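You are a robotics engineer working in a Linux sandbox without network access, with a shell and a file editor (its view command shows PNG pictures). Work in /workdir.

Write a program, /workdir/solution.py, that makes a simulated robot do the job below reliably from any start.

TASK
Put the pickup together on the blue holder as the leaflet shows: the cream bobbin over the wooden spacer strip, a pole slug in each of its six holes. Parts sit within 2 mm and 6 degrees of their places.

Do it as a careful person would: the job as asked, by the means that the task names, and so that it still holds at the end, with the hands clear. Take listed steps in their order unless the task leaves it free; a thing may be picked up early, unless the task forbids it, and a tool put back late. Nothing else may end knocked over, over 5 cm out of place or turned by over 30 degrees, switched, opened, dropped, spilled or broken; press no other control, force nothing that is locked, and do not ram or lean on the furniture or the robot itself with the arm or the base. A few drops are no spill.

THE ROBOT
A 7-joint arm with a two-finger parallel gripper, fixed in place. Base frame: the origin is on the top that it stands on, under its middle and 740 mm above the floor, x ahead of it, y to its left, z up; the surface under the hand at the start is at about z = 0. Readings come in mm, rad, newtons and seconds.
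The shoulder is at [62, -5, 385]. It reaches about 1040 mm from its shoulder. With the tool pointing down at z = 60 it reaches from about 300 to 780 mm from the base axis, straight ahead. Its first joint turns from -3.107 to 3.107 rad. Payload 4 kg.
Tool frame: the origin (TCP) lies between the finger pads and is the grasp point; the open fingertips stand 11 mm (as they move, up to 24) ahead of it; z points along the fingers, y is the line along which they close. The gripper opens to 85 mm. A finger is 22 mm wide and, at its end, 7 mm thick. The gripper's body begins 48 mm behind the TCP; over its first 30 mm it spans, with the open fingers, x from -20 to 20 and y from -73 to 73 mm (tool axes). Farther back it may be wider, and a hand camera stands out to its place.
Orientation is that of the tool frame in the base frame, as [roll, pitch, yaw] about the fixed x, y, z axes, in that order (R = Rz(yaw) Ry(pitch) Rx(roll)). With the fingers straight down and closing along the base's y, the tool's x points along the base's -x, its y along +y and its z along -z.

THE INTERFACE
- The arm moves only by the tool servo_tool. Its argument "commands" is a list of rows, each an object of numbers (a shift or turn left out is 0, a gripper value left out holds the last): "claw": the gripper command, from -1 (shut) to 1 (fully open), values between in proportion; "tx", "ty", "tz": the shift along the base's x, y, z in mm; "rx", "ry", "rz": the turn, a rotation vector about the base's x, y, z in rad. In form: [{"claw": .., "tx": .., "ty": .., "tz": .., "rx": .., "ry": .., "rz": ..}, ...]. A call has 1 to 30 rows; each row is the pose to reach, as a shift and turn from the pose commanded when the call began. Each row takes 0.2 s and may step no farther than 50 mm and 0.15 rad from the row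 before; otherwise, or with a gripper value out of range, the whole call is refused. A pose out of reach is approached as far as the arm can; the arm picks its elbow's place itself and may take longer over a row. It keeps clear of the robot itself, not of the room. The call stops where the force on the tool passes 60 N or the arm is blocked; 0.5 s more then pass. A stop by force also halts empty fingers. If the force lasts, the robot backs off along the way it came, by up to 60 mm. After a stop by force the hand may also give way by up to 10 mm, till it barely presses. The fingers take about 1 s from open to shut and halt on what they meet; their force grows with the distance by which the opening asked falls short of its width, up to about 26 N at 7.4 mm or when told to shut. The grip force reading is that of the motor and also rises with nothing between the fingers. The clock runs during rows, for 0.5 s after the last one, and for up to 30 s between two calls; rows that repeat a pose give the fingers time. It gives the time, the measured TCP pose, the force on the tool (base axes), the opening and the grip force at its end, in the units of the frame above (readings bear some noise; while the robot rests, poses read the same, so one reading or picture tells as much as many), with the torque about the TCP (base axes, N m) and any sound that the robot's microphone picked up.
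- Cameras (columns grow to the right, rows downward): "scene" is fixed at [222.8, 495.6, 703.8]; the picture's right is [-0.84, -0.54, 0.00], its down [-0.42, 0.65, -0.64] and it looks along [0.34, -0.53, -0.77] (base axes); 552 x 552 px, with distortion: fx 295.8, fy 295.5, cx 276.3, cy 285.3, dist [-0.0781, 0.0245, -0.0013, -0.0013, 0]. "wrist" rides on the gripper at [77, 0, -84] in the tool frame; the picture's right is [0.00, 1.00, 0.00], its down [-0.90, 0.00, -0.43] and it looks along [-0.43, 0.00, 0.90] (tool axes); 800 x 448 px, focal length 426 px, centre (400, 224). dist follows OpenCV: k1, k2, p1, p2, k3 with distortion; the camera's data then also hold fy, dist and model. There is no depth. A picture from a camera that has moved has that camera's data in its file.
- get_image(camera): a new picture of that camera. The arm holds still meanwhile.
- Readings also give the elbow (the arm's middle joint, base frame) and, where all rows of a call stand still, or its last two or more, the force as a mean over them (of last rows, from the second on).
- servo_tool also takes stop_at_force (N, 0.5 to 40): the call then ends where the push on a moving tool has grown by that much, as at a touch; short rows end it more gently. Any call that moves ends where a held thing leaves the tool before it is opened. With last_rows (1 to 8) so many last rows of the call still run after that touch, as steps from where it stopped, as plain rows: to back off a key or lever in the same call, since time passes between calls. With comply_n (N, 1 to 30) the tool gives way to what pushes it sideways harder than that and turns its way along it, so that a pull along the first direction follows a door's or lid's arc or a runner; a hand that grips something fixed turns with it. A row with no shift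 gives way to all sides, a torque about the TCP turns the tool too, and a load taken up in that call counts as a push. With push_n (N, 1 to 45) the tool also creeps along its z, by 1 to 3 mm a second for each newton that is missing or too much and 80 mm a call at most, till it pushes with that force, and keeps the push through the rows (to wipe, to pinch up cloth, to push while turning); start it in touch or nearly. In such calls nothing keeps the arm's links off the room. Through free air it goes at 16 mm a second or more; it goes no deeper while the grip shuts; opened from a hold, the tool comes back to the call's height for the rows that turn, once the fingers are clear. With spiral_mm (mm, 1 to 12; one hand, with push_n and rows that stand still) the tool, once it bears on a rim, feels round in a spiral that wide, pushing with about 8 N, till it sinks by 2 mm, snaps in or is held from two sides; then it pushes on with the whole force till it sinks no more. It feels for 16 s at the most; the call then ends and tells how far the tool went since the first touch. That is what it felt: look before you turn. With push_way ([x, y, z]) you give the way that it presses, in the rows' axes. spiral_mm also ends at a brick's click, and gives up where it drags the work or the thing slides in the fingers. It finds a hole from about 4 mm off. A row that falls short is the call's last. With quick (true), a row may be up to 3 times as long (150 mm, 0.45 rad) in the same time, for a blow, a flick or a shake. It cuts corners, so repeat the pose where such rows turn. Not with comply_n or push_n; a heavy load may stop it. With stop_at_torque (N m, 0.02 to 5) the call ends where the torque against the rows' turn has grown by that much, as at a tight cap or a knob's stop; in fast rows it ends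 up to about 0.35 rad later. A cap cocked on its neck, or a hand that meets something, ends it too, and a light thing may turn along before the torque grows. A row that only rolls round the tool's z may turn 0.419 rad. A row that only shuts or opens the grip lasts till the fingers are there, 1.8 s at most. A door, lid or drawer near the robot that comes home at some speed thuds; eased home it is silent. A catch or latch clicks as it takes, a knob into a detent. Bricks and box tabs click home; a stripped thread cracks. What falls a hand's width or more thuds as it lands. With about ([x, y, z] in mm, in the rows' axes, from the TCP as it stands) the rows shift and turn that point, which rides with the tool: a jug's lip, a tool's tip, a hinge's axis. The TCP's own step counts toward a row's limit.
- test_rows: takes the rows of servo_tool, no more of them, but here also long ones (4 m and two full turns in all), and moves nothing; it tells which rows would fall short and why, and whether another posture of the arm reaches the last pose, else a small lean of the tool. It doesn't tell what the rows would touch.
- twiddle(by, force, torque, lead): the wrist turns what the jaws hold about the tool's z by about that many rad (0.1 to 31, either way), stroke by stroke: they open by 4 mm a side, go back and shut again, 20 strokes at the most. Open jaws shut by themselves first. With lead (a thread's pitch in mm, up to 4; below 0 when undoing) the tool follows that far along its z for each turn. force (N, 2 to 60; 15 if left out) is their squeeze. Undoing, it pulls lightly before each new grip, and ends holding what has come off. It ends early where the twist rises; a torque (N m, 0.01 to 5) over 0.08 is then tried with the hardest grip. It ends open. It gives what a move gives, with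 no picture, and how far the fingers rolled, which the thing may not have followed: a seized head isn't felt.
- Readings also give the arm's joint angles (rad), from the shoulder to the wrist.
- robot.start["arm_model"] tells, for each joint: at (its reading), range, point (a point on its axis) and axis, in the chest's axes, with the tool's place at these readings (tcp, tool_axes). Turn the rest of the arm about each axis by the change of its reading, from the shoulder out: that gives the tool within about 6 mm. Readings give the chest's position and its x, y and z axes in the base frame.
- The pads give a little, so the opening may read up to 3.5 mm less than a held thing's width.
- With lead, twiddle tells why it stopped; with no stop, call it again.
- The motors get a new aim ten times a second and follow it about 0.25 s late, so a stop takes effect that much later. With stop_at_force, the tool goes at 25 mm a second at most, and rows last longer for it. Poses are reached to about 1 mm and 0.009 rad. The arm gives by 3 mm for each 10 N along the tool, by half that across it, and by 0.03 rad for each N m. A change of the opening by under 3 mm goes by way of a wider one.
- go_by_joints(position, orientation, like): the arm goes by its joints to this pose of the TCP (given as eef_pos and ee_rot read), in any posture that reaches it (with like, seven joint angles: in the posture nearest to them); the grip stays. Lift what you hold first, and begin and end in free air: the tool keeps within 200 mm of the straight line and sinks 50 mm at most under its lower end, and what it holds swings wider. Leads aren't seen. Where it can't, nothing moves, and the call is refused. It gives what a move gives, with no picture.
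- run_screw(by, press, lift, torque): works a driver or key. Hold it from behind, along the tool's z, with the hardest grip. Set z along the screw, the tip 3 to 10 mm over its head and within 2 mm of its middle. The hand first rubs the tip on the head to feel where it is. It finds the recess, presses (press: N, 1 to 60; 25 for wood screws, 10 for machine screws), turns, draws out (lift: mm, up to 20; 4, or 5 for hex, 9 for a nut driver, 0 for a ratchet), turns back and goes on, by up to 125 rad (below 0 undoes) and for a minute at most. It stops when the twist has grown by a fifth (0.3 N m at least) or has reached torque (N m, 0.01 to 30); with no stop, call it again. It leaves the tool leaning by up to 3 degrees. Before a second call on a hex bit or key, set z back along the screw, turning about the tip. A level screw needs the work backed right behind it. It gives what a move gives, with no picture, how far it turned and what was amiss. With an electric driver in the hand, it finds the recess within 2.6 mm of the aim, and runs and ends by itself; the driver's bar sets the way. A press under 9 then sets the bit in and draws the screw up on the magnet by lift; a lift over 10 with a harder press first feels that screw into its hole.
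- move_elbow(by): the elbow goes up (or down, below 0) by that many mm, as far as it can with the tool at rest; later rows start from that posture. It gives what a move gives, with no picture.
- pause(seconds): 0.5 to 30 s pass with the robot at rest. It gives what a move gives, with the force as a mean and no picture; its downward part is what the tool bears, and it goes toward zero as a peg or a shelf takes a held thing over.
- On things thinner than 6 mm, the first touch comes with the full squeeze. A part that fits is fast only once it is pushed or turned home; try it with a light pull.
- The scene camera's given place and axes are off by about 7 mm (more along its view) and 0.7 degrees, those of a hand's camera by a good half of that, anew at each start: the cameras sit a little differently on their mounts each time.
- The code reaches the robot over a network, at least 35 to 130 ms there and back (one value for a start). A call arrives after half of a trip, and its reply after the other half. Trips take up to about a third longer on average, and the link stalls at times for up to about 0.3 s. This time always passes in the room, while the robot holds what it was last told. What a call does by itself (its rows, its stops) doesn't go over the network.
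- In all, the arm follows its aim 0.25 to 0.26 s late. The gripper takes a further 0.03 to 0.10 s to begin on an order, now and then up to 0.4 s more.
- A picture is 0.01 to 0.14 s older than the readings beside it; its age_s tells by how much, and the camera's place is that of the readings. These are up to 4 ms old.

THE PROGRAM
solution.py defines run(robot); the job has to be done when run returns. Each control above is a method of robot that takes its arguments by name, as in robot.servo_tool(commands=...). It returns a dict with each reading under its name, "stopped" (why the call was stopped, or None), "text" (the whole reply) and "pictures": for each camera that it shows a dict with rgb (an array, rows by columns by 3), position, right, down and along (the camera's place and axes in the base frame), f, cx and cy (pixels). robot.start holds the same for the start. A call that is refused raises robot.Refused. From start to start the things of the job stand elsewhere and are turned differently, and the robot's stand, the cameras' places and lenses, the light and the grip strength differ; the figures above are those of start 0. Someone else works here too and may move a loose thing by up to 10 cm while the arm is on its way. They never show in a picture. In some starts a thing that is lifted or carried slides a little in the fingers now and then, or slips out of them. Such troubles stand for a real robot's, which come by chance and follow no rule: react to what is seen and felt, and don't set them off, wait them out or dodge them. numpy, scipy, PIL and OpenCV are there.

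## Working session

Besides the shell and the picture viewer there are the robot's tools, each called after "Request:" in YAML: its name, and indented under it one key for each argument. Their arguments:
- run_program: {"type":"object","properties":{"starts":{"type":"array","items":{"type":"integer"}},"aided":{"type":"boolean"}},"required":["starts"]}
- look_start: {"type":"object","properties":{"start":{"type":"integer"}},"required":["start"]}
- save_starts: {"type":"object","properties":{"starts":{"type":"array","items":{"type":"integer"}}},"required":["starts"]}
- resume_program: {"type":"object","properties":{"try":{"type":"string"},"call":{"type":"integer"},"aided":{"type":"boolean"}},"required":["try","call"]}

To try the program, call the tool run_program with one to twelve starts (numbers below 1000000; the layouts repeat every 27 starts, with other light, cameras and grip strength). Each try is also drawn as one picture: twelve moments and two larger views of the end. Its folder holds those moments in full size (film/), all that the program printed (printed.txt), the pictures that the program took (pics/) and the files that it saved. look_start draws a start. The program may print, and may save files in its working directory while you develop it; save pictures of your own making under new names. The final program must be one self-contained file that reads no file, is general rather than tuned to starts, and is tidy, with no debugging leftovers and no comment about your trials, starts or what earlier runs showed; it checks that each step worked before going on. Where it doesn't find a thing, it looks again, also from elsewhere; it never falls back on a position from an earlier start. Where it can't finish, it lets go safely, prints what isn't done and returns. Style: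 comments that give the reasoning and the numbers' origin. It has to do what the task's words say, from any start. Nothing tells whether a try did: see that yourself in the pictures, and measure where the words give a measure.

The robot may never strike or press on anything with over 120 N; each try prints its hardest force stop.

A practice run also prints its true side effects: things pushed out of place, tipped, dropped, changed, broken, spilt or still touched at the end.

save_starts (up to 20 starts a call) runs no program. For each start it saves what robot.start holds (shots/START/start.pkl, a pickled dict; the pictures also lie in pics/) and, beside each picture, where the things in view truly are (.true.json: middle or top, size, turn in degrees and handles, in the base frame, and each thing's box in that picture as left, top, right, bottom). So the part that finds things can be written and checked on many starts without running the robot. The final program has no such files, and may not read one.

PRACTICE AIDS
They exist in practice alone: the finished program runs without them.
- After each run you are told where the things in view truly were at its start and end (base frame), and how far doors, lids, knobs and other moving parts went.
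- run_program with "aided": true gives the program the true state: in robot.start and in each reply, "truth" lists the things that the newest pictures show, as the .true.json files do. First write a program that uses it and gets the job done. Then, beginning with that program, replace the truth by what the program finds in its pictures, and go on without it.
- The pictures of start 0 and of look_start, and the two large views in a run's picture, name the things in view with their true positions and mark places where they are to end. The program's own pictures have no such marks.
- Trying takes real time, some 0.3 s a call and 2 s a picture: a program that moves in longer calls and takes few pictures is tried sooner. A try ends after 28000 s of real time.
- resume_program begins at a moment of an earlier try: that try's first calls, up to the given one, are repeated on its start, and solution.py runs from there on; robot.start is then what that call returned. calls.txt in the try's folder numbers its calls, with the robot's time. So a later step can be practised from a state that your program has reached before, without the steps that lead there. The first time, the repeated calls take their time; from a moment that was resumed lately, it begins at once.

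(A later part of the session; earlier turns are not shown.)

Request:
run_program:
  starts: [1,2,3,4,5,6,8,10,11,12]
  aided: true

```text
start 1: the program ran to its end; ended at 346 s after 234 calls; force stops 0; side effects: none; picture: runs/051_start1/film.png
truly, at the start (base frame, mm): pickup baseplate middle [636.0, 495.0, 11.0], turned -3.0 degrees; bar magnet middle [484.0, 480.0, 11.0], turned -60.0 degrees; spacer strip middle [610.0, 331.0, 19.0], turned 180.0 degrees; black bobbin middle [513.0, 327.0, 15.0], turned -160.0 degrees; cream bobbin middle [492.0, 248.0, 13.0], turned 172.0 degrees; pole slug middle [668.0, 322.0, 16.0], turned -110.0 degrees; pole slug middle [497.0, 288.0, 7.0], turned 68.0 degrees; pole slug middle [590.0, 299.0, 7.0], turned -129.0 degrees; switch tip middle [510.0, -20.0, 23.0], turned -180.0 degrees; thumbwheel middle [510.0, 20.0, 25.0], turned 180.0 degrees; thumbwheel middle [510.0, 60.0, 25.0], turned 180.0 degrees; thumbwheel block middle [510.0, 20.0, 15.0], turned -180.0 degrees; dome knob middle [583.0, -26.0, 9.0], turned -180.0 degrees; dome knob middle [583.0, 32.0, 9.0], turned -180.0 degrees; pick tin middle [405.0, 96.0, 9.0], turned 178.0 degrees; dome knob middle [583.0, 90.0, 9.0], turned -180.0 degrees
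truly, at the end (base frame, mm): pickup baseplate middle [470.0, 395.0, 36.0], turned 180.0 degrees; bar magnet middle [470.0, 396.0, 37.0], turned -180.0 degrees; spacer strip middle [470.0, 385.0, 37.0], turned 0.0 degrees; black bobbin middle [513.0, 327.0, 15.0], turned -160.0 degrees; cream bobbin middle [492.0, 248.0, 13.0], turned 172.0 degrees; pole slug middle [459.0, 347.0, 16.0], turned -124.0 degrees; pole slug middle [361.0, 490.0, 7.0], turned -88.0 degrees; pole slug middle [497.0, 288.0, 7.0], turned 68.0 degrees; pickup holder middle [470.0, 395.0, 20.0], turned 180.0 degrees; pickup parts board middle [470.0, 395.0, 9.0], turned 180.0 degrees; knob box middle [405.0, 250.0, 11.0], turned 176.0 degrees; tailpiece middle [524.0, 188.0, 7.0], turned 173.0 degrees; string box middle [405.0, 172.0, 9.0], turned -177.0 degrees; saddle bridge middle [583.0, 190.0, 7.0], turned -177.0 degrees; green mailer left inner wall middle [296.0, 175.0, 2.0], turned to -0.0 degrees (shut 90.0, open 0.0); green mailer left front ear middle [217.0, 256.0, 2.0], turned to -0.0 degrees (shut 90.0, open 0.0)
truly, parts that move: green mailer left inner wall turns from 90 (shut) to 0 (open) degrees: -0 at the start, -0 to -0 on the way, -0 at the end; green mailer left front ear turns from 90 (shut) to 0 (open) degrees: -0 at the start, -0 to -0 on the way, -0 at the end; green mailer left wall top turns from 90 (shut) to 0 (open) degrees: -0 at the start, -0 to -0 on the way, -0 at the end; green mailer left outer wall turns from 90 (shut) to 0 (open) degrees: -0 at the start, -0 to -0 on the way, -0 at the end; green mailer left back ear turns from 90 (shut) to 0 (open) degrees: 0 at the start, 0 to 0 on the way, 0 at the end; green mailer front wall turns from 90 (shut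) to 0 (open) degrees: 0 at the start, 0 to 0 on the way, 0 at the end; green mailer back wall turns from 90 (shut) to 0 (open) degrees: -0 at the start, -0 to -0 on the way, -0 at the end; green mailer right front ear turns from 90 (shut) to 0 (open) degrees: -0 at the start, -0 to -0 on the way, -0 at the end
baseplate: the fingers didn't get it
DROP -0.8 -3.5 -10
magnet: dev drop
SEATED T:[-0.5  0.2  0.4] tilt 0
Not in place: black bobbin, cream bobbin, pole slug, pole slug, pole slug, pole slug, pole slug, pole slug.
t 658 cpu 109 calls 234

start 2: the program ran to its end; ended at 272 s after 199 calls; force stops 0; side effects: none; picture: runs/051_start2/film.png
truly, at the start (base frame, mm): pickup baseplate middle [610.0, 440.0, 20.0], turned -180.0 degrees; bar magnet middle [491.0, 480.0, 11.0], turned -35.0 degrees; spacer strip middle [610.0, 331.0, 19.0], turned -180.0 degrees; black bobbin middle [186.0, 389.0, 6.0], turned 147.0 degrees; cream bobbin middle [412.0, 478.0, 15.0], turned -28.0 degrees; pole slug middle [549.0, 483.0, 16.0], turned 15.0 degrees; tailpiece middle [520.0, 190.0, 7.0], turned 177.0 degrees; thumbwheel middle [510.0, 60.0, 25.0], turned 180.0 degrees; saddle bridge middle [583.0, 190.0, 7.0], turned -177.0 degrees; string box middle [405.0, 172.0, 9.0], turned -177.0 degrees; dome knob middle [583.0, 90.0, 9.0], turned -180.0 degrees; thumbwheel middle [510.0, 20.0, 25.0], turned 180.0 degrees; knob box middle [405.0, 250.0, 11.0], turned 176.0 degrees; pick tin middle [405.0, 96.0, 9.0], turned 178.0 degrees; thumbwheel block middle [510.0, 20.0, 15.0], turned 180.0 degrees; dome knob middle [583.0, 32.0, 9.0], turned -180.0 degrees
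truly, at the end (base frame, mm): pickup baseplate middle [469.0, 395.0, 36.0], turned 180.0 degrees; bar magnet middle [470.0, 395.0, 37.0], turned -1.0 degrees; spacer strip middle [469.0, 385.0, 37.0], turned 0.0 degrees; black bobbin middle [186.0, 389.0, 6.0], turned 147.0 degrees; cream bobbin middle [412.0, 478.0, 15.0], turned -28.0 degrees; pickup holder middle [470.0, 395.0, 20.0], turned -180.0 degrees; pickup parts board middle [470.0, 395.0, 9.0], turned -180.0 degrees; knob box middle [405.0, 250.0, 11.0], turned 176.0 degrees; tailpiece middle [520.0, 190.0, 7.0], turned 177.0 degrees; saddle bridge middle [583.0, 190.0, 7.0], turned -177.0 degrees; string box middle [405.0, 172.0, 9.0], turned -177.0 degrees; green mailer left inner wall middle [296.0, 175.0, 2.0], turned to -0.0 degrees (shut 90.0, open 0.0); green mailer left front ear middle [217.0, 256.0, 2.0], turned to -0.0 degrees (shut 90.0, open 0.0); pick tin middle [405.0, 96.0, 9.0], turned 178.0 degrees; green mailer left wall top middle [263.0, 175.0, 2.0], turned to -0.0 degrees (shut 90.0, open 0.0); dome knob middle [583.0, 90.0, 9.0], turned -180.0 degrees
truly, parts that move: green mailer left front ear turns from 90 (shut) to 0 (open) degrees: -0 at the start, -0 to -0 on the way, -0 at the end; green mailer left inner wall turns from 90 (shut) to 0 (open) degrees: -0 at the start, -0 to -0 on the way, -0 at the end; green mailer left wall top turns from 90 (shut) to 0 (open) degrees: -0 at the start, -0 to -0 on the way, -0 at the end; green mailer left outer wall turns from 90 (shut) to 0 (open) degrees: -0 at the start, -0 to -0 on the way, -0 at the end; green mailer left back ear turns from 90 (shut) to 0 (open) degrees: 0 at the start, 0 to 0 on the way, 0 at the end; green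 mailer front wall turns from 90 (shut) to 0 (open) degrees: 0 at the start, 0 to 0 on the way, 0 at the end; green mailer back wall turns from 90 (shut) to 0 (open) degrees: -0 at the start, -0 to -0 on the way, -0 at the end; green mailer right front ear turns from 90 (shut) to 0 (open) degrees: -0 at the start, -0 to -0 on the way, -0 at the end
DROP -4.0 -5.5 -12
magnet: dev drop
SEATED T:[-0.2 -0.7  0.5] tilt 0
Not in place: black bobbin, cream bobbin, pole slug, pole slug, pole slug, pole slug, pole slug, pole slug.
t 568 cpu 63 calls 199

start 3: the program ran to its end; ended at 293 s after 208 calls; force stops 0; side effects: none; picture: runs/051_start3/film.png
truly, at the start (base frame, mm): pickup baseplate middle [636.0, 444.0, 20.0], turned -76.0 degrees; bar magnet middle [618.0, 240.0, 2.0], turned 9.0 degrees; spacer strip middle [660.0, 331.0, 19.0], turned -180.0 degrees; black bobbin middle [342.0, 318.0, 15.0], turned 35.0 degrees; cream bobbin middle [601.0, 283.0, 6.0], turned -175.0 degrees; pole slug middle [500.0, 300.0, 7.0], turned 141.0 degrees; pole slug middle [581.0, 339.0, 16.0], turned 30.0 degrees; thumbwheel middle [560.0, 20.0, 25.0], turned 180.0 degrees; switch tip middle [560.0, -20.0, 23.0], turned 180.0 degrees; thumbwheel middle [560.0, 60.0, 25.0], turned 180.0 degrees; thumbwheel block middle [560.0, 20.0, 15.0], turned 180.0 degrees; pick tin middle [455.0, 96.0, 9.0], turned 178.0 degrees; dome knob middle [633.0, -26.0, 9.0], turned -180.0 degrees; dome knob middle [633.0, 32.0, 9.0], turned -180.0 degrees; string box middle [455.0, 172.0, 9.0], turned -177.0 degrees; dome knob middle [633.0, 90.0, 9.0], turned -180.0 degrees
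truly, at the end (base frame, mm): pickup baseplate middle [520.0, 395.0, 36.0], turned 180.0 degrees; bar magnet middle [520.0, 395.0, 37.0], turned -1.0 degrees; spacer strip middle [520.0, 385.0, 37.0], turned 180.0 degrees; black bobbin middle [342.0, 318.0, 15.0], turned 35.0 degrees; cream bobbin middle [601.0, 283.0, 6.0], turned -175.0 degrees; pole slug middle [523.0, 521.0, 7.0], turned 180.0 degrees; pole slug middle [455.0, 508.0, 7.0], turned 6.0 degrees; pole slug middle [500.0, 300.0, 7.0], turned 141.0 degrees; pole slug middle [581.0, 339.0, 16.0], turned 30.0 degrees; pickup holder middle [520.0, 395.0, 20.0], turned 180.0 degrees; pickup parts board middle [520.0, 395.0, 9.0], turned 180.0 degrees; knob box middle [455.0, 250.0, 11.0], turned 176.0 degrees; tailpiece middle [570.0, 190.0, 7.0], turned 177.0 degrees; string box middle [455.0, 172.0, 9.0], turned -177.0 degrees; saddle bridge middle [633.0, 190.0, 7.0], turned -177.0 degrees; green mailer left inner wall middle [346.0, 175.0, 2.0], turned to -0.0 degrees (shut 90.0, open 0.0)
truly, parts that move: green mailer left front ear turns from 90 (shut) to 0 (open) degrees: -0 at the start, -0 to -0 on the way, -0 at the end; green mailer left inner wall turns from 90 (shut) to 0 (open) degrees: -0 at the start, -0 to -0 on the way, -0 at the end; green mailer left wall top turns from 90 (shut) to 0 (open) degrees: -0 at the start, -0 to -0 on the way, -0 at the end; green mailer left outer wall turns from 90 (shut) to 0 (open) degrees: -0 at the start, -0 to -0 on the way, -0 at the end; green mailer left back ear turns from 90 (shut) to 0 (open) degrees: 0 at the start, 0 to 0 on the way, 0 at the end; green mailer front wall turns from 90 (shut) to 0 (open) degrees: 0 at the start, 0 to 0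 on the way, 0 at the end; green mailer back wall turns from 90 (shut) to 0 (open) degrees: -0 at the start, -0 to -0 on the way, -0 at the end; green mailer right front ear turns from 90 (shut) to 0 (open) degrees: -0 at the start, -0 to -0 on the way, -0 at the end
baseplate: the fingers didn't get it
magnet: the fingers didn't get it
DROP 3.4 4.6 7
magnet: dev drop
SEATED T:[-0.9  1.6  0.2] tilt 0
Not in place: black bobbin, cream bobbin, pole slug, pole slug, pole slug, pole slug, pole slug, pole slug.
t 542 cpu 58 calls 208

start 4: the program ran to its end; ended at 352 s after 239 calls; force stops 0; side effects: none; picture: runs/051_start4/film.png
truly, at the start (base frame, mm): pickup baseplate middle [484.0, -71.0, 11.0], turned 140.0 degrees; bar magnet middle [579.0, -61.0, 16.0], turned -34.0 degrees; spacer strip middle [524.0, -56.0, 19.0], turned 135.0 degrees; black bobbin middle [203.0, 111.0, 8.0], turned -132.0 degrees; cream bobbin middle [619.0, -11.0, 15.0], turned -152.0 degrees; pole slug middle [327.0, 326.0, 7.0], turned -22.0 degrees; pole slug middle [619.0, 97.0, 7.0], turned 42.0 degrees; pole slug middle [332.0, 90.0, 2.0], turned 138.0 degrees; pole slug middle [577.0, 26.0, 16.0], turned -167.0 degrees; pole slug middle [506.0, 162.0, 16.0], turned 80.0 degrees; pole slug middle [475.0, 247.0, 7.0], turned -134.0 degrees; pickup holder middle [470.0, 89.0, 20.0], turned 135.0 degrees; pickup parts board middle [470.0, 89.0, 9.0], turned 135.0 degrees; green mailer left front ear middle [150.0, 193.0, 2.0], turned to -0.0 degrees (shut 90.0, open 0.0); green mailer front wall middle [78.0, 286.0, 2.0], turned to 0.0 degrees (shut 90.0, open 0.0)
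truly, at the end (base frame, mm): pickup baseplate middle [470.0, 89.0, 36.0], turned 135.0 degrees; bar magnet middle [471.0, 89.0, 37.0], turned 135.0 degrees; spacer strip middle [463.0, 82.0, 37.0], turned 135.0 degrees; black bobbin middle [203.0, 111.0, 8.0], turned -132.0 degrees; cream bobbin middle [619.0, -11.0, 15.0], turned -152.0 degrees; pole slug middle [619.0, 97.0, 7.0], turned 42.0 degrees; pole slug middle [332.0, 90.0, 2.0], turned 138.0 degrees; pole slug middle [506.0, 162.0, 16.0], turned 80.0 degrees; pickup holder middle [470.0, 89.0, 20.0], turned 135.0 degrees; pickup parts board middle [470.0, 89.0, 9.0], turned 135.0 degrees; knob box middle [322.0, 32.0, 11.0], turned 131.0 degrees; tailpiece middle [361.0, -92.0, 7.0], turned 132.0 degrees; string box middle [267.0, -23.0, 9.0], turned 138.0 degrees; saddle bridge middle [405.0, -136.0, 7.0], turned 138.0 degrees; pick tin middle [213.0, -77.0, 9.0], turned 133.0 degrees; dome knob middle [335.0, -207.0, 9.0], turned 135.0 degrees
truly, parts that move: green mailer left front ear turns from 90 (shut) to 0 (open) degrees: -0 at the start, -0 to -0 on the way, -0 at the end; green mailer front wall turns from 90 (shut) to 0 (open) degrees: 0 at the start, 0 to 0 on the way, 0 at the end; green mailer left inner wall turns from 90 (shut) to 0 (open) degrees: 0 at the start, 0 to 0 on the way, 0 at the end; green mailer left wall top turns from 90 (shut) to 0 (open) degrees: -0 at the start, -0 to -0 on the way, -0 at the end; green mailer left outer wall turns from 90 (shut) to 0 (open) degrees: -0 at the start, -0 to -0 on the way, -0 at the end; green mailer left back ear turns from 90 (shut) to 0 (open) degrees: 0 at the start, 0 to 0 on the way, 0 at the end; green mailer back wall turns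 from 90 (shut) to 0 (open) degrees: -0 at the start, -0 to -0 on the way, -0 at the end; green mailer right front ear turns from 90 (shut) to 0 (open) degrees: -0 at the start, -0 to -0 on the way, -0 at the end
DROP -2.9 6.0 -15
magnet: dev drop
SEATED T:[0.9 0.1 0.1] tilt 0
Not in place: black bobbin, cream bobbin, pole slug, pole slug, pole slug, pole slug, pole slug, pole slug.
t 627 cpu 65 calls 239

start 5: the program ran to its end; ended at 325 s after 244 calls; force stops 0; side effects: none; picture: runs/051_start5/film.png
truly, at the start (base frame, mm): pickup baseplate middle [503.0, 480.0, 20.0], turned 16.0 degrees; bar magnet middle [666.0, 386.0, 11.0], turned -174.0 degrees; spacer strip middle [610.0, 331.0, 19.0], turned -180.0 degrees; black bobbin middle [262.0, 308.0, 15.0], turned 5.0 degrees; cream bobbin middle [554.0, 260.0, 6.0], turned 155.0 degrees; pole slug middle [433.0, 477.0, 16.0], turned 175.0 degrees; pole slug middle [692.0, 305.0, 7.0], turned -105.0 degrees; knob box middle [405.0, 250.0, 11.0], turned 176.0 degrees; pickup holder middle [470.0, 395.0, 20.0], turned -180.0 degrees; string box middle [405.0, 172.0, 9.0], turned -177.0 degrees; pickup parts board middle [470.0, 395.0, 9.0], turned -180.0 degrees; green mailer left inner wall middle [296.0, 175.0, 2.0], turned to -0.0 degrees (shut 90.0, open 0.0); green mailer left front ear middle [217.0, 256.0, 2.0], turned to -0.0 degrees (shut 90.0, open 0.0); green mailer left wall top middle [263.0, 175.0, 2.0], turned to -0.0 degrees (shut 90.0, open 0.0); tailpiece middle [526.0, 204.0, 7.0], turned 174.0 degrees; green mailer left outer wall middle [229.0, 175.0, 2.0], turned to -0.0 degrees (shut 90.0, open 0.0)
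truly, at the end (base frame, mm): pickup baseplate middle [470.0, 395.0, 36.0], turned 180.0 degrees; bar magnet middle [470.0, 395.0, 37.0], turned -1.0 degrees; spacer strip middle [470.0, 385.0, 37.0], turned 180.0 degrees; black bobbin middle [262.0, 308.0, 15.0], turned 5.0 degrees; cream bobbin middle [554.0, 260.0, 6.0], turned 155.0 degrees; pole slug middle [433.0, 477.0, 16.0], turned 174.0 degrees; pickup holder middle [470.0, 395.0, 20.0], turned -180.0 degrees; pickup parts board middle [470.0, 395.0, 9.0], turned -180.0 degrees; knob box middle [405.0, 250.0, 11.0], turned 176.0 degrees; tailpiece middle [526.0, 204.0, 7.0], turned 174.0 degrees; string box middle [405.0, 172.0, 9.0], turned -177.0 degrees; saddle bridge middle [583.0, 190.0, 7.0], turned -177.0 degrees; green mailer left inner wall middle [296.0, 175.0, 2.0], turned to -0.0 degrees (shut 90.0, open 0.0); green mailer left front ear middle [217.0, 256.0, 2.0], turned to -0.0 degrees (shut 90.0, open 0.0); green mailer left wall top middle [263.0, 175.0, 2.0], turned to -0.0 degrees (shut 90.0, open 0.0); pick tin middle [405.0, 96.0, 9.0], turned 178.0 degrees
truly, parts that move: green mailer left inner wall turns from 90 (shut) to 0 (open) degrees: -0 at the start, -0 to -0 on the way, -0 at the end; green mailer left front ear turns from 90 (shut) to 0 (open) degrees: -0 at the start, -0 to -0 on the way, -0 at the end; green mailer left wall top turns from 90 (shut) to 0 (open) degrees: -0 at the start, -0 to -0 on the way, -0 at the end; green mailer left outer wall turns from 90 (shut) to 0 (open) degrees: -0 at the start, -0 to -0 on the way, -0 at the end; green mailer left back ear turns from 90 (shut) to 0 (open) degrees: 0 at the start, 0 to 0 on the way, 0 at the end; green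 mailer front wall turns from 90 (shut) to 0 (open) degrees: 0 at the start, 0 to 0 on the way, 0 at the end; green mailer back wall turns from 90 (shut) to 0 (open) degrees: -0 at the start, -0 to -0 on the way, -0 at the end; green mailer right front ear turns from 90 (shut) to 0 (open) degrees: -0 at the start, -0 to -0 on the way, -0 at the end
DROP -4.6 -1.5 -17
magnet: dev drop
magnet: the fingers didn't get it
SEATED T:[ 0.2 -0.5  0.2] tilt 0
Not in place: black bobbin, cream bobbin, pole slug, pole slug, pole slug, pole slug, pole slug, pole slug.
t 612 cpu 61 calls 244

start 6: the program ran to its end; ended at 433 s after 355 calls; force stops 0; side effects: none; picture: runs/051_start6/film.png
truly, at the start (base frame, mm): pickup baseplate middle [636.0, 464.0, 20.0], turned -19.0 degrees; bar magnet middle [660.0, 342.0, 11.0], turned 84.0 degrees; spacer strip middle [610.0, 331.0, 19.0], turned -180.0 degrees; black bobbin middle [198.0, 425.0, 6.0], turned -80.0 degrees; cream bobbin middle [541.0, 249.0, 6.0], turned -23.0 degrees; pole slug middle [549.0, 455.0, 16.0], turned 64.0 degrees; pole slug middle [521.0, 480.0, 16.0], turned 53.0 degrees; pole slug middle [512.0, 443.0, 16.0], turned 128.0 degrees; pole slug middle [400.0, 346.0, 16.0], turned -130.0 degrees; pole slug middle [504.0, 296.0, 7.0], turned 26.0 degrees; pole slug middle [317.0, 338.0, 16.0], turned -101.0 degrees; green mailer left front ear middle [217.0, 256.0, 2.0], turned to -0.0 degrees (shut 90.0, open 0.0); green mailer front wall middle [100.0, 257.0, 2.0], turned to 0.0 degrees (shut 90.0, open 0.0); green mailer right front ear middle [-17.0, 256.0, 2.0], turned to -0.0 degrees (shut 90.0, open 0.0); green mailer left outer wall middle [229.0, 175.0, 2.0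], turned to -0.0 degrees (shut 90.0, open 0.0); green mailer middle [100.0, 175.0, 2.0], turned 180.0 degrees
truly, at the end (base frame, mm): pickup baseplate middle [442.0, 396.0, 36.0], turned 166.0 degrees; bar magnet middle [442.0, 396.0, 37.0], turned -15.0 degrees; spacer strip middle [439.0, 387.0, 37.0], turned 165.0 degrees; black bobbin middle [198.0, 425.0, 6.0], turned -80.0 degrees; cream bobbin middle [541.0, 249.0, 6.0], turned -23.0 degrees; pole slug middle [549.0, 455.0, 16.0], turned 64.0 degrees; pole slug middle [521.0, 480.0, 16.0], turned 53.0 degrees; pole slug middle [512.0, 443.0, 16.0], turned 128.0 degrees; pole slug middle [400.0, 346.0, 16.0], turned -130.0 degrees; pole slug middle [504.0, 296.0, 7.0], turned 26.0 degrees; pickup holder middle [442.0, 392.0, 20.0], turned 173.0 degrees; pickup parts board middle [470.0, 395.0, 9.0], turned 180.0 degrees; knob box middle [405.0, 250.0, 11.0], turned 176.0 degrees; tailpiece middle [520.0, 190.0, 7.0], turned 177.0 degrees; saddle bridge middle [583.0, 190.0, 7.0], turned -177.0 degrees; string box middle [405.0, 172.0, 9.0], turned -177.0 degrees
truly, parts that move: green mailer left front ear turns from 90 (shut) to 0 (open) degrees: -0 at the start, -0 to -0 on the way, -0 at the end; green mailer front wall turns from 90 (shut) to 0 (open) degrees: 0 at the start, 0 to 0 on the way, 0 at the end; green mailer right front ear turns from 90 (shut) to 0 (open) degrees: -0 at the start, -0 to -0 on the way, -0 at the end; green mailer left outer wall turns from 90 (shut) to 0 (open) degrees: -0 at the start, -0 to -0 on the way, -0 at the end; green mailer left inner wall turns from 90 (shut) to 0 (open) degrees: -0 at the start, -0 to -0 on the way, -0 at the end; green mailer left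 wall top turns from 90 (shut) to 0 (open) degrees: -0 at the start, -0 to -0 on the way, -0 at the end; green mailer left back ear turns from 90 (shut) to 0 (open) degrees: 0 at the start, 0 to 0 on the way, 0 at the end; green mailer back wall turns from 90 (shut) to 0 (open) degrees: -0 at the start, -0 to -0 on the way, -0 at the end
DROP 4.8 3.7 12
magnet: dev drop
magnet: the fingers didn't get it
magnet: the baseplate isn't seen where it was
magnet: the baseplate isn't seen where it was
magnet: the baseplate isn't seen where it was
magnet: the baseplate isn't seen where it was
magnet: the baseplate isn't seen where it was
magnet: the baseplate isn't seen where it was
magnet: the baseplate isn't seen where it was
magnet: the baseplate isn't seen where it was
magnet: the baseplate isn't seen where it was
magnet: the baseplate isn't seen where it was
magnet: the baseplate isn't seen where it was
magnet: the baseplate isn't seen where it was
magnet: the baseplate isn't seen where it was
magnet: the baseplate isn't seen where it was
magnet: the baseplate isn't seen where it was
magnet: the baseplate isn't seen where it was
magnet: the baseplate isn't seen where it was
magnet: the baseplate isn't seen where it was
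magnet: the baseplate isn't seen where it was
magnet: the baseplate isn't seen where it was
magnet: the baseplate isn't seen where it was
magnet: the baseplate isn't seen where it was
magnet: the baseplate isn't seen where it was
magnet: the baseplate isn't seen where it was
magnet: the baseplate isn't seen where it was
magnet: the baseplate isn't seen where it was
magnet: the baseplate isn't seen where it was
magnet: the baseplate isn't seen where it was
Stopped: the magnet couldn't be put in.
Not in place: magnet, black bobbin, cream bobbin, pole slug, pole slug, pole slug, pole slug, pole slug, pole slug.
t 804 cpu 75 calls 355

start 8: the program ran to its end; ended at 244 s after 184 calls; force stops 0; side effects: none; picture: runs/051_start8/film.png
truly, at the start (base frame, mm): pickup baseplate middle [630.0, 507.0, 13.0], turned 169.0 degrees; bar magnet middle [420.0, 464.0, 11.0], turned -159.0 degrees; spacer strip middle [610.0, 331.0, 19.0], turned 180.0 degrees; black bobbin middle [357.0, 323.0, 15.0], turned -146.0 degrees; cream bobbin middle [263.0, 495.0, 10.0], turned 17.0 degrees; pole slug middle [554.0, 316.0, 16.0], turned -31.0 degrees; pole slug middle [500.0, 476.0, 16.0], turned -28.0 degrees; pole slug middle [392.0, 386.0, 16.0], turned 21.0 degrees; pole slug middle [376.0, 507.0, 7.0], turned -34.0 degrees; pickup holder middle [470.0, 395.0, 20.0], turned 180.0 degrees; knob box middle [405.0, 250.0, 11.0], turned 176.0 degrees; pickup parts board middle [470.0, 395.0, 9.0], turned 180.0 degrees; green mailer left front ear middle [217.0, 256.0, 2.0], turned to -0.0 degrees (shut 90.0, open 0.0); string box middle [405.0, 172.0, 9.0], turned -177.0 degrees; green mailer left inner wall middle [296.0, 175.0, 2.0], turned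 to -0.0 degrees (shut 90.0, open 0.0); green mailer left wall top middle [263.0, 175.0, 2.0], turned to -0.0 degrees (shut 90.0, open 0.0)
truly, at the end (base frame, mm): pickup baseplate middle [470.0, 395.0, 36.0], turned -180.0 degrees; bar magnet middle [470.0, 395.0, 37.0], turned -180.0 degrees; spacer strip middle [471.0, 386.0, 37.0], turned -180.0 degrees; black bobbin middle [357.0, 323.0, 15.0], turned -146.0 degrees; cream bobbin middle [263.0, 495.0, 10.0], turned 17.0 degrees; pole slug middle [500.0, 476.0, 16.0], turned -28.0 degrees; pole slug middle [392.0, 386.0, 16.0], turned 21.0 degrees; pickup holder middle [470.0, 395.0, 20.0], turned -180.0 degrees; pickup parts board middle [470.0, 395.0, 9.0], turned -180.0 degrees; knob box middle [405.0, 250.0, 11.0], turned 176.0 degrees; tailpiece middle [520.0, 190.0, 7.0], turned 177.0 degrees; string box middle [405.0, 172.0, 9.0], turned -177.0 degrees; saddle bridge middle [583.0, 190.0, 7.0], turned -177.0 degrees; green mailer left inner wall middle [296.0, 175.0, 2.0], turned to -0.0 degrees (shut 90.0, open 0.0); green mailer left front ear middle [217.0, 256.0, 2.0], turned to -0.0 degrees (shut 90.0, open 0.0); green mailer left wall top middle [263.0, 175.0, 2.0], turned to -0.0 degrees (shut 90.0, open 0.0)
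truly, parts that move: green mailer left front ear turns from 90 (shut) to 0 (open) degrees: -0 at the start, -0 to -0 on the way, -0 at the end; green mailer left inner wall turns from 90 (shut) to 0 (open) degrees: -0 at the start, -0 to -0 on the way, -0 at the end; green mailer left wall top turns from 90 (shut) to 0 (open) degrees: -0 at the start, -0 to -0 on the way, -0 at the end; green mailer left outer wall turns from 90 (shut) to 0 (open) degrees: -0 at the start, -0 to -0 on the way, -0 at the end; green mailer left back ear turns from 90 (shut) to 0 (open) degrees: 0 at the start, 0 to 0 on the way, 0 at the end; green mailer front wall turns from 90 (shut) to 0 (open) degrees: 0 at the start, 0 to 0 on the way, 0 at the end; green mailer back wall turns from 90 (shut) to 0 (open) degrees: -0 at the start, -0 to -0 on the way, -0 at the end; green mailer right front ear turns from 90 (shut) to 0 (open) degrees: -0 at the start, -0 to -0 on the way, -0 at the end
DROP 3.8 -3.5 -1
magnet: dev drop
SEATED T:[-0.3 -0.9  0.4] tilt 0
Not in place: black bobbin, cream bobbin, pole slug, pole slug, pole slug, pole slug, pole slug, pole slug.
t 498 cpu 55 calls 184

start 10: the program ran to its end; ended at 241 s after 184 calls; force stops 0; side effects: none; picture: runs/051_start10/film.png
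truly, at the start (base frame, mm): pickup baseplate middle [654.0, 455.0, 20.0], turned 158.0 degrees; bar magnet middle [396.0, 363.0, 11.0], turned 4.0 degrees; spacer strip middle [660.0, 331.0, 19.0], turned -180.0 degrees; black bobbin middle [450.0, 479.0, 15.0], turned -72.0 degrees; cream bobbin middle [254.0, 432.0, 6.0], turned -84.0 degrees; pole slug middle [663.0, 253.0, 7.0], turned 41.0 degrees; pole slug middle [643.0, 403.0, 16.0], turned -48.0 degrees; pole slug middle [564.0, 472.0, 16.0], turned 50.0 degrees; pole slug middle [638.0, 312.0, 16.0], turned -109.0 degrees; pole slug middle [425.0, 337.0, 16.0], turned 68.0 degrees; knob box middle [455.0, 250.0, 11.0], turned 176.0 degrees; string box middle [455.0, 172.0, 9.0], turned -177.0 degrees; tailpiece middle [570.0, 190.0, 7.0], turned 177.0 degrees; pickup holder middle [520.0, 395.0, 20.0], turned -180.0 degrees; pick tin middle [455.0, 96.0, 9.0], turned 178.0 degrees; pickup parts board middle [520.0, 395.0, 9.0], turned -180.0 degrees
truly, at the end (base frame, mm): pickup baseplate middle [519.0, 395.0, 36.0], turned -180.0 degrees; bar magnet middle [519.0, 395.0, 37.0], turned 0.0 degrees; spacer strip middle [520.0, 385.0, 37.0], turned 0.0 degrees; black bobbin middle [450.0, 479.0, 15.0], turned -72.0 degrees; cream bobbin middle [254.0, 432.0, 6.0], turned -84.0 degrees; pole slug middle [643.0, 403.0, 16.0], turned -48.0 degrees; pole slug middle [638.0, 312.0, 16.0], turned -110.0 degrees; pickup holder middle [520.0, 395.0, 20.0], turned -180.0 degrees; pickup parts board middle [520.0, 395.0, 9.0], turned -180.0 degrees; knob box middle [455.0, 250.0, 11.0], turned 176.0 degrees; tailpiece middle [570.0, 190.0, 7.0], turned 177.0 degrees; string box middle [455.0, 172.0,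 9.0], turned -177.0 degrees; saddle bridge middle [633.0, 190.0, 7.0], turned -177.0 degrees; green mailer left inner wall middle [346.0, 175.0, 2.0], turned to -0.0 degrees (shut 90.0, open 0.0); green mailer left front ear middle [267.0, 256.0, 2.0], turned to -0.0 degrees (shut 90.0, open 0.0); green mailer left wall top middle [313.0, 175.0, 2.0], turned to -0.0 degrees (shut 90.0, open 0.0)
truly, parts that move: green mailer left inner wall turns from 90 (shut) to 0 (open) degrees: -0 at the start, -0 to -0 on the way, -0 at the end; green mailer left front ear turns from 90 (shut) to 0 (open) degrees: -0 at the start, -0 to -0 on the way, -0 at the end; green mailer left wall top turns from 90 (shut) to 0 (open) degrees: -0 at the start, -0 to -0 on the way, -0 at the end; green mailer left outer wall turns from 90 (shut) to 0 (open) degrees: -0 at the start, -0 to -0 on the way, -0 at the end; green mailer left back ear turns from 90 (shut) to 0 (open) degrees: 0 at the start, 0 to 0 on the way, 0 at the end; green mailer front wall turns from 90 (shut) to 0 (open) degrees: 0 at the start, 0 to 0 on the way, 0 at the end; green mailer back wall turns from 90 (shut) to 0 (open) degrees: -0 at the start, -0 to -0 on the way, -0 at the end; green mailer right front ear turns from 90 (shut) to 0 (open) degrees: -0 at the start, -0 to -0 on the way, -0 at the end
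DROP -2.3 2.0 5
magnet: dev drop
SEATED T:[0.5 0.8 0.4] tilt 0
Not in place: black bobbin, cream bobbin, pole slug, pole slug, pole slug, pole slug, pole slug, pole slug.
t 511 cpu 50 calls 184

start 11: the program ran to its end; ended at 229 s after 170 calls; force stops 0; side effects: none; picture: runs/051_start11/film.png
truly, at the start (base frame, mm): pickup baseplate middle [617.0, 403.0, 20.0], turned -89.0 degrees; bar magnet middle [306.0, 267.0, 2.0], turned 96.0 degrees; spacer strip middle [610.0, 331.0, 19.0], turned 180.0 degrees; black bobbin middle [188.0, 456.0, 6.0], turned -140.0 degrees; cream bobbin middle [477.0, 467.0, 15.0], turned 36.0 degrees; pole slug middle [603.0, 256.0, 7.0], turned 124.0 degrees; pole slug middle [470.0, 247.0, 7.0], turned 42.0 degrees; thumbwheel middle [510.0, 20.0, 25.0], turned 180.0 degrees; switch tip middle [510.0, -20.0, 23.0], turned -180.0 degrees; thumbwheel middle [510.0, 60.0, 25.0], turned 180.0 degrees; dome knob middle [583.0, 32.0, 9.0], turned -180.0 degrees; dome knob middle [583.0, -26.0, 9.0], turned -180.0 degrees; thumbwheel block middle [510.0, 20.0, 15.0], turned -180.0 degrees; dome knob middle [583.0, 90.0, 9.0], turned -180.0 degrees; pick tin middle [405.0, 96.0, 9.0], turned 178.0 degrees; tailpiece middle [520.0, 190.0, 7.0], turned 177.0 degrees
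truly, at the end (base frame, mm): pickup baseplate middle [471.0, 395.0, 36.0], turned -180.0 degrees; bar magnet middle [470.0, 394.0, 37.0], turned 1.0 degrees; spacer strip middle [471.0, 385.0, 37.0], turned -180.0 degrees; black bobbin middle [188.0, 456.0, 6.0], turned -140.0 degrees; cream bobbin middle [477.0, 467.0, 15.0], turned 36.0 degrees; pole slug middle [603.0, 256.0, 7.0], turned 124.0 degrees; pole slug middle [470.0, 247.0, 7.0], turned 42.0 degrees; pole slug middle [503.0, 313.0, 16.0], turned 66.0 degrees; pickup holder middle [470.0, 395.0, 20.0], turned -180.0 degrees; pickup parts board middle [470.0, 395.0, 9.0], turned -180.0 degrees; knob box middle [405.0, 250.0, 11.0], turned 176.0 degrees; tailpiece middle [520.0, 190.0, 7.0], turned 177.0 degrees; saddle bridge middle [583.0, 190.0, 7.0], turned -177.0 degrees; string box middle [405.0, 172.0, 9.0], turned -177.0 degrees; green mailer left inner wall middle [296.0, 175.0, 2.0], turned to -0.0 degrees (shut 90.0, open 0.0); pick tin middle [405.0, 96.0, 9.0], turned 178.0 degrees
truly, parts that move: green mailer left inner wall turns from 90 (shut) to 0 (open) degrees: -0 at the start, -0 to -0 on the way, -0 at the end; green mailer left front ear turns from 90 (shut) to 0 (open) degrees: -0 at the start, -0 to -0 on the way, -0 at the end; green mailer left wall top turns from 90 (shut) to 0 (open) degrees: -0 at the start, -0 to -0 on the way, -0 at the end; green mailer left outer wall turns from 90 (shut) to 0 (open) degrees: -0 at the start, -0 to -0 on the way, -0 at the end; green mailer left back ear turns from 90 (shut) to 0 (open) degrees: 0 at the start, 0 to 0 on the way, 0 at the end; green mailer front wall turns from 90 (shut) to 0 (open) degrees: 0 at the start, 0 to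 0 on the way, 0 at the end; green mailer back wall turns from 90 (shut) to 0 (open) degrees: -0 at the start, -0 to -0 on the way, -0 at the end; green mailer right front ear turns from 90 (shut) to 0 (open) degrees: -0 at the start, -0 to -0 on the way, -0 at the end
DROP -1.4 5.1 2
magnet: dev drop
SEATED T:[0.7 1.4 0.4] tilt 0
Not in place: black bobbin, cream bobbin, pole slug, pole slug, pole slug, pole slug, pole slug, pole slug.
t 534 cpu 67 calls 170

start 12: the program ran to its end; ended at 238 s after 183 calls; force stops 0; side effects: none; picture: runs/051_start12/film.png
truly, at the start (base frame, mm): pickup baseplate middle [583.0, 477.0, 16.0], turned -69.0 degrees; bar magnet middle [311.0, 262.0, 2.0], turned 55.0 degrees; spacer strip middle [610.0, 331.0, 19.0], turned 180.0 degrees; black bobbin middle [180.0, 350.0, 6.0], turned 180.0 degrees; cream bobbin middle [470.0, 331.0, 15.0], turned 180.0 degrees; pole slug middle [352.0, 479.0, 16.0], turned 91.0 degrees; pole slug middle [452.0, 500.0, 2.0], turned 12.0 degrees; pole slug middle [314.0, 345.0, 16.0], turned 82.0 degrees; pole slug middle [460.0, 295.0, 7.0], turned -11.0 degrees; pole slug middle [420.0, 509.0, 7.0], turned 162.0 degrees; green mailer left front ear middle [217.0, 256.0, 2.0], turned to -0.0 degrees (shut 90.0, open 0.0); green mailer front wall middle [100.0, 257.0, 2.0], turned to 0.0 degrees (shut 90.0, open 0.0); green mailer middle [100.0, 175.0, 2.0], turned 180.0 degrees; green mailer left outer wall middle [229.0, 175.0, 2.0], turned to -0.0 degrees (shut 90.0, open 0.0); green mailer left wall top middle [263.0, 175.0, 2.0], turned to -0.0 degrees (shut 90.0, open 0.0); green mailer left inner wall middle [296.0, 175.0, 2.0], turned to -0.0 degrees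 (shut 90.0, open 0.0)
truly, at the end (base frame, mm): pickup baseplate middle [470.0, 396.0, 36.0], turned -180.0 degrees; bar magnet middle [470.0, 396.0, 37.0], turned 0.0 degrees; spacer strip middle [470.0, 386.0, 37.0], turned 180.0 degrees; black bobbin middle [180.0, 350.0, 6.0], turned 180.0 degrees; cream bobbin middle [470.0, 331.0, 15.0], turned -180.0 degrees; pole slug middle [352.0, 479.0, 16.0], turned 91.0 degrees; pole slug middle [452.0, 500.0, 2.0], turned 12.0 degrees; pole slug middle [460.0, 295.0, 7.0], turned -11.0 degrees; pole slug middle [420.0, 509.0, 7.0], turned 162.0 degrees; pickup holder middle [470.0, 395.0, 20.0], turned -180.0 degrees; pickup parts board middle [470.0, 395.0, 9.0], turned -180.0 degrees; knob box middle [405.0, 250.0, 11.0], turned 176.0 degrees; string box middle [405.0, 172.0, 9.0], turned -177.0 degrees; green mailer left inner wall middle [296.0, 175.0, 2.0], turned to -0.0 degrees (shut 90.0, open 0.0); green mailer left front ear middle [217.0, 256.0, 2.0], turned to -0.0 degrees (shut 90.0, open 0.0); green mailer left wall top middle [263.0, 175.0, 2.0], turned to -0.0 degrees (shut 90.0, open 0.0)
truly, parts that move: green mailer left front ear turns from 90 (shut) to 0 (open) degrees: -0 at the start, -0 to -0 on the way, -0 at the end; green mailer front wall turns from 90 (shut) to 0 (open) degrees: 0 at the start, 0 to 0 on the way, 0 at the end; green mailer left outer wall turns from 90 (shut) to 0 (open) degrees: -0 at the start, -0 to -0 on the way, -0 at the end; green mailer left wall top turns from 90 (shut) to 0 (open) degrees: -0 at the start, -0 to -0 on the way, -0 at the end; green mailer left inner wall turns from 90 (shut) to 0 (open) degrees: -0 at the start, -0 to -0 on the way, -0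 at the end; green mailer left back ear turns from 90 (shut) to 0 (open) degrees: 0 at the start, 0 to 0 on the way, 0 at the end; green mailer back wall turns from 90 (shut) to 0 (open) degrees: -0 at the start, -0 to -0 on the way, -0 at the end; green mailer right front ear turns from 90 (shut) to 0 (open) degrees: -0 at the start, -0 to -0 on the way, -0 at the end
DROP 2.4 5.8 0
magnet: dev drop
SEATED T:[-0.2  0.9  0.5] tilt 0
Not in place: black bobbin, cream bobbin, pole slug, pole slug, pole slug, pole slug, pole slug, pole slug.
t 516 cpu 53 calls 183
```

```bash
cd /workdir; for s in 6; do sed -n '/DROP/,$p' runs/051_start$s/out.txt | cut -c1-170 | head -32; done; for s in 1 4 5; do echo "#### $s"; sed -n '/DROP/,$p' runs/051_start$s/out.txt | grep -v "base 0\|in hand\|sighted" | cut -c1-150 | head -40; done
```

```text
DROP 4.8 3.7 12
magnet: dev drop
== magnet call 162 t 228
  base 0.62 [ 0.29 -0.13 -0.01] [ 0.   0.  -0.1]
  refit magnet 0.00>0.75 moved [2.2 4.6 3. ] lean 23.0 T:[ 0.1 -0.1  0.6] tilt 18
  miss [1.91 4.72 3.03] [23.  -1.8  9.2]
  plan cost 7.27 goal 3 w 55.9 open 64.9 tip [-0.  15.8 -0.3] lift 1.8 lean 16>7
  sighted 0.49 [-0.39 -0.    0.11] tool off [ -3.6    0.24 -12.26]
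  sighted 0.40 [ 0.02 -0.4   0.02] tool off [-0.26 -0.22 -1.46]
  shut 2.8 [2.1, -0.7, 1.6]
  grip 2.8 for 55.9
magnet: the fingers didn't get it
== magnet call 183 t 257
  base 0.07 [ 0.9  -0.49 -0.04] [ 0.  -0.   0.1]
magnet: the baseplate isn't seen where it was
== magnet call 190 t 264
  base 0.08 [ 0.78  0.47 -0.04] [ 0. -0.  0.]
magnet: the baseplate isn't seen where it was
== magnet call 196 t 269
  base 0.08 [-0.01 -1.41 -0.04] [ 0. -0.  0.]
magnet: the baseplate isn't seen where it was
== magnet call 202 t 275
  base 0.08 [ 0.9  -1.37 -0.04] [ 0.  -0.  -0.1]
magnet: the baseplate isn't seen where it was
== magnet call 208 t 281
  base 0.07 [-0.23  0.46 -0.04] [ 0. -0.  0.]
magnet: the baseplate isn't seen where it was
== magnet call 214 t 287
  base 0.08 [-0.03 -0.36 -0.04] [ 0.  -0.   0.1]
magnet: the baseplate isn't seen where it was
== magnet call 220 t 293
  base 0.08 [ 0.42 -0.02 -0.  ] [ 0.  -0.  -0.4]
#### 1
DROP -0.8 -3.5 -10
  elbow 123 of 233 [ 0.3  1.3 -1.1  1.4 -1.9 -1.2  1.4]
magnet: dev drop
== magnet call 191 t 302
  refit magnet 0.00>0.76 moved [-0.1 -1.9  4. ] lean 0.0 T:[-0.3  0.1 -0.6] tilt 0
  miss [-0.98 -1.66  4.  ] [ 0.   0.  -9.9]
  plan cost 1.58 goal 0.0 w 12.0 open 21.0 tip [-0.  -0.   0.9] lift 3.7 lean 0>0
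  shut 11.9 [-0.1, -0.5, -0.4]
  grip 11.9 for 12.0
  put (0, 0) [-0.61  0.01  3.89] True lift 3.7 [0.6, 0.0, 0.5]
== magnet call 221 t 331
  refit magnet 0.76>0.80 moved [-0.4  0.1  0.4] lean 0.0 T:[-0.5  0.2 -0. ] tilt 0
  miss [-0.64 -0.9   0.39] [0.  0.  0.1]
  drag [-1.2 -1.7 -0. ] True
  felt -1.27 over ground 3.4
SEATED T:[-0.5  0.2  0.4] tilt 0
Not in place: black bobbin, cream bobbin, pole slug, pole slug, pole slug, pole slug, pole slug, pole slug.
t 658 cpu 109 calls 234
#### 4
DROP -2.9 6.0 -15
  elbow 138 of 276 [-0.7  1.3 -1.1  1.8 -2.2 -1.   1.3]
magnet: dev drop
== magnet call 162 t 252
  refit magnet 0.00>0.49 moved [-0.7 -0.3  1. ] lean 2.4 T:[-2.5 -7.9  2.2] tilt 0
  miss [-0.45 -0.2   1.  ] [-0.9 -2.2  1.3]
  drag [ 0.2 -1.4  0. ] True
  felt 2.43 over ground 7.1
== magnet call 175 t 272
  refit magnet 0.49>0.33 moved [ 1.9 -0.9 -0.9] lean 0.0 T:[-1.9 -9.9  2.9] tilt 0
  search 6 [(array([468.,  80.,  41.]), np.float64(0.78))]
  refit magnet 0.78>0.82 moved [ 0.  -0.2  0.2] lean 0.0 T:[ 0.   0.2 -0.9] tilt 0
  miss [-5.3   7.93  4.  ] [ -0.   -0.  -24.1]
  plan cost 1.63 goal 0.0 w 12.0 open 21.0 tip [ 0.  -0.   0.9] lift 3.7 lean 0>0
  shut 11.9 [0.4, 0.1, 0.4]
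  grip 11.9 for 12.0
  put (0, 0) [0.32 0.26 3.07] True lift 3.7 [-0.3, -0.3, 0.4]
== magnet call 224 t 328
  elbow 146 of 283 [-0.3  1.2 -1.2  1.8 -1.9 -1.1  1.3]
  refit magnet 0.82>0.80 moved [0.4 0.1 1.8] lean 0.0 T:[ 0.9  0.1 -1.7] tilt 0
  miss [-0.36  0.25  1.81] [-0.   0.   0.4]
  drag [-0.3  1.4 -0. ] True
  felt -1.49 over ground 3.2
SEATED T:[0.9 0.1 0.1] tilt 0
Not in place: black bobbin, cream bobbin, pole slug, pole slug, pole slug, pole slug, pole slug, pole slug.
t 627 cpu 65 calls 239
#### 5
DROP -4.6 -1.5 -17
magnet: dev drop
== magnet call 165 t 246
  refit magnet 0.00>0.29 moved [0.  0.6 0.3] lean 0.0 T:[2.7 6.8 2.9] tilt 1
  search 6 [(array([473., 402.,  40.]), np.float64(0.83))]
  refit magnet 0.83>0.78 moved [ 0.1 -0.1  0.3] lean 0.0 T:[ 0.2 -0.  -0.7] tilt 1
  miss [-2.58 -6.22  3.9 ] [ -0.    0.  -15.4]
  plan cost 1.64 goal 0.0 w 12.0 open 21.0 tip [-0.  -0.   0.9] lift 3.7 lean 0>0
  shut 0.2 [-0.1, -0.2, 2.9]
  STOP 200 servo_tool stopped in row 2: the held thing left the tool; the commanded pose is now the measured one [474. 402.  71.]
  grip 0.2 for 12.0
magnet: the fingers didn't get it
== magnet call 201 t 283
  refit magnet 0.78>0.77 moved [ 0.4 -2.1  0. ] lean 0.0 T:[-0.3 -0.7  0.3] tilt 0
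  miss [-2.19 -4.32  3.9 ] [ -0.    0.  -17.1]
  plan cost 2.03 goal 0.0 w 12.0 open 21.0 tip [-12.   -0.    0.9] lift 3.7 lean 0>0
  shut 11.7 [0.5, 0.1, -0.7]
  grip 11.7 for 12.0
  put (0, 0) [0.16 0.19 2.43] True lift 3.7 [-0.9, -0.9, 1.0]
== magnet call 231 t 309
  refit magnet 0.77>0.83 moved [-0.4  0.3  0.2] lean 4.5 T:[ 0.1 -0.3 -0. ] tilt 0
  miss [ 0.02 -0.31  0.2 ] [-4.2 -1.6 -0.9]
  drag [ 1.3 -1.2 -0. ] True
  felt -1.62 over ground 3.1
SEATED T:[ 0.2 -0.5  0.2] tilt 0
Not in place: black bobbin, cream bobbin, pole slug, pole slug, pole slug, pole slug, pole slug, pole slug.
t 612 cpu 61 calls 244
```

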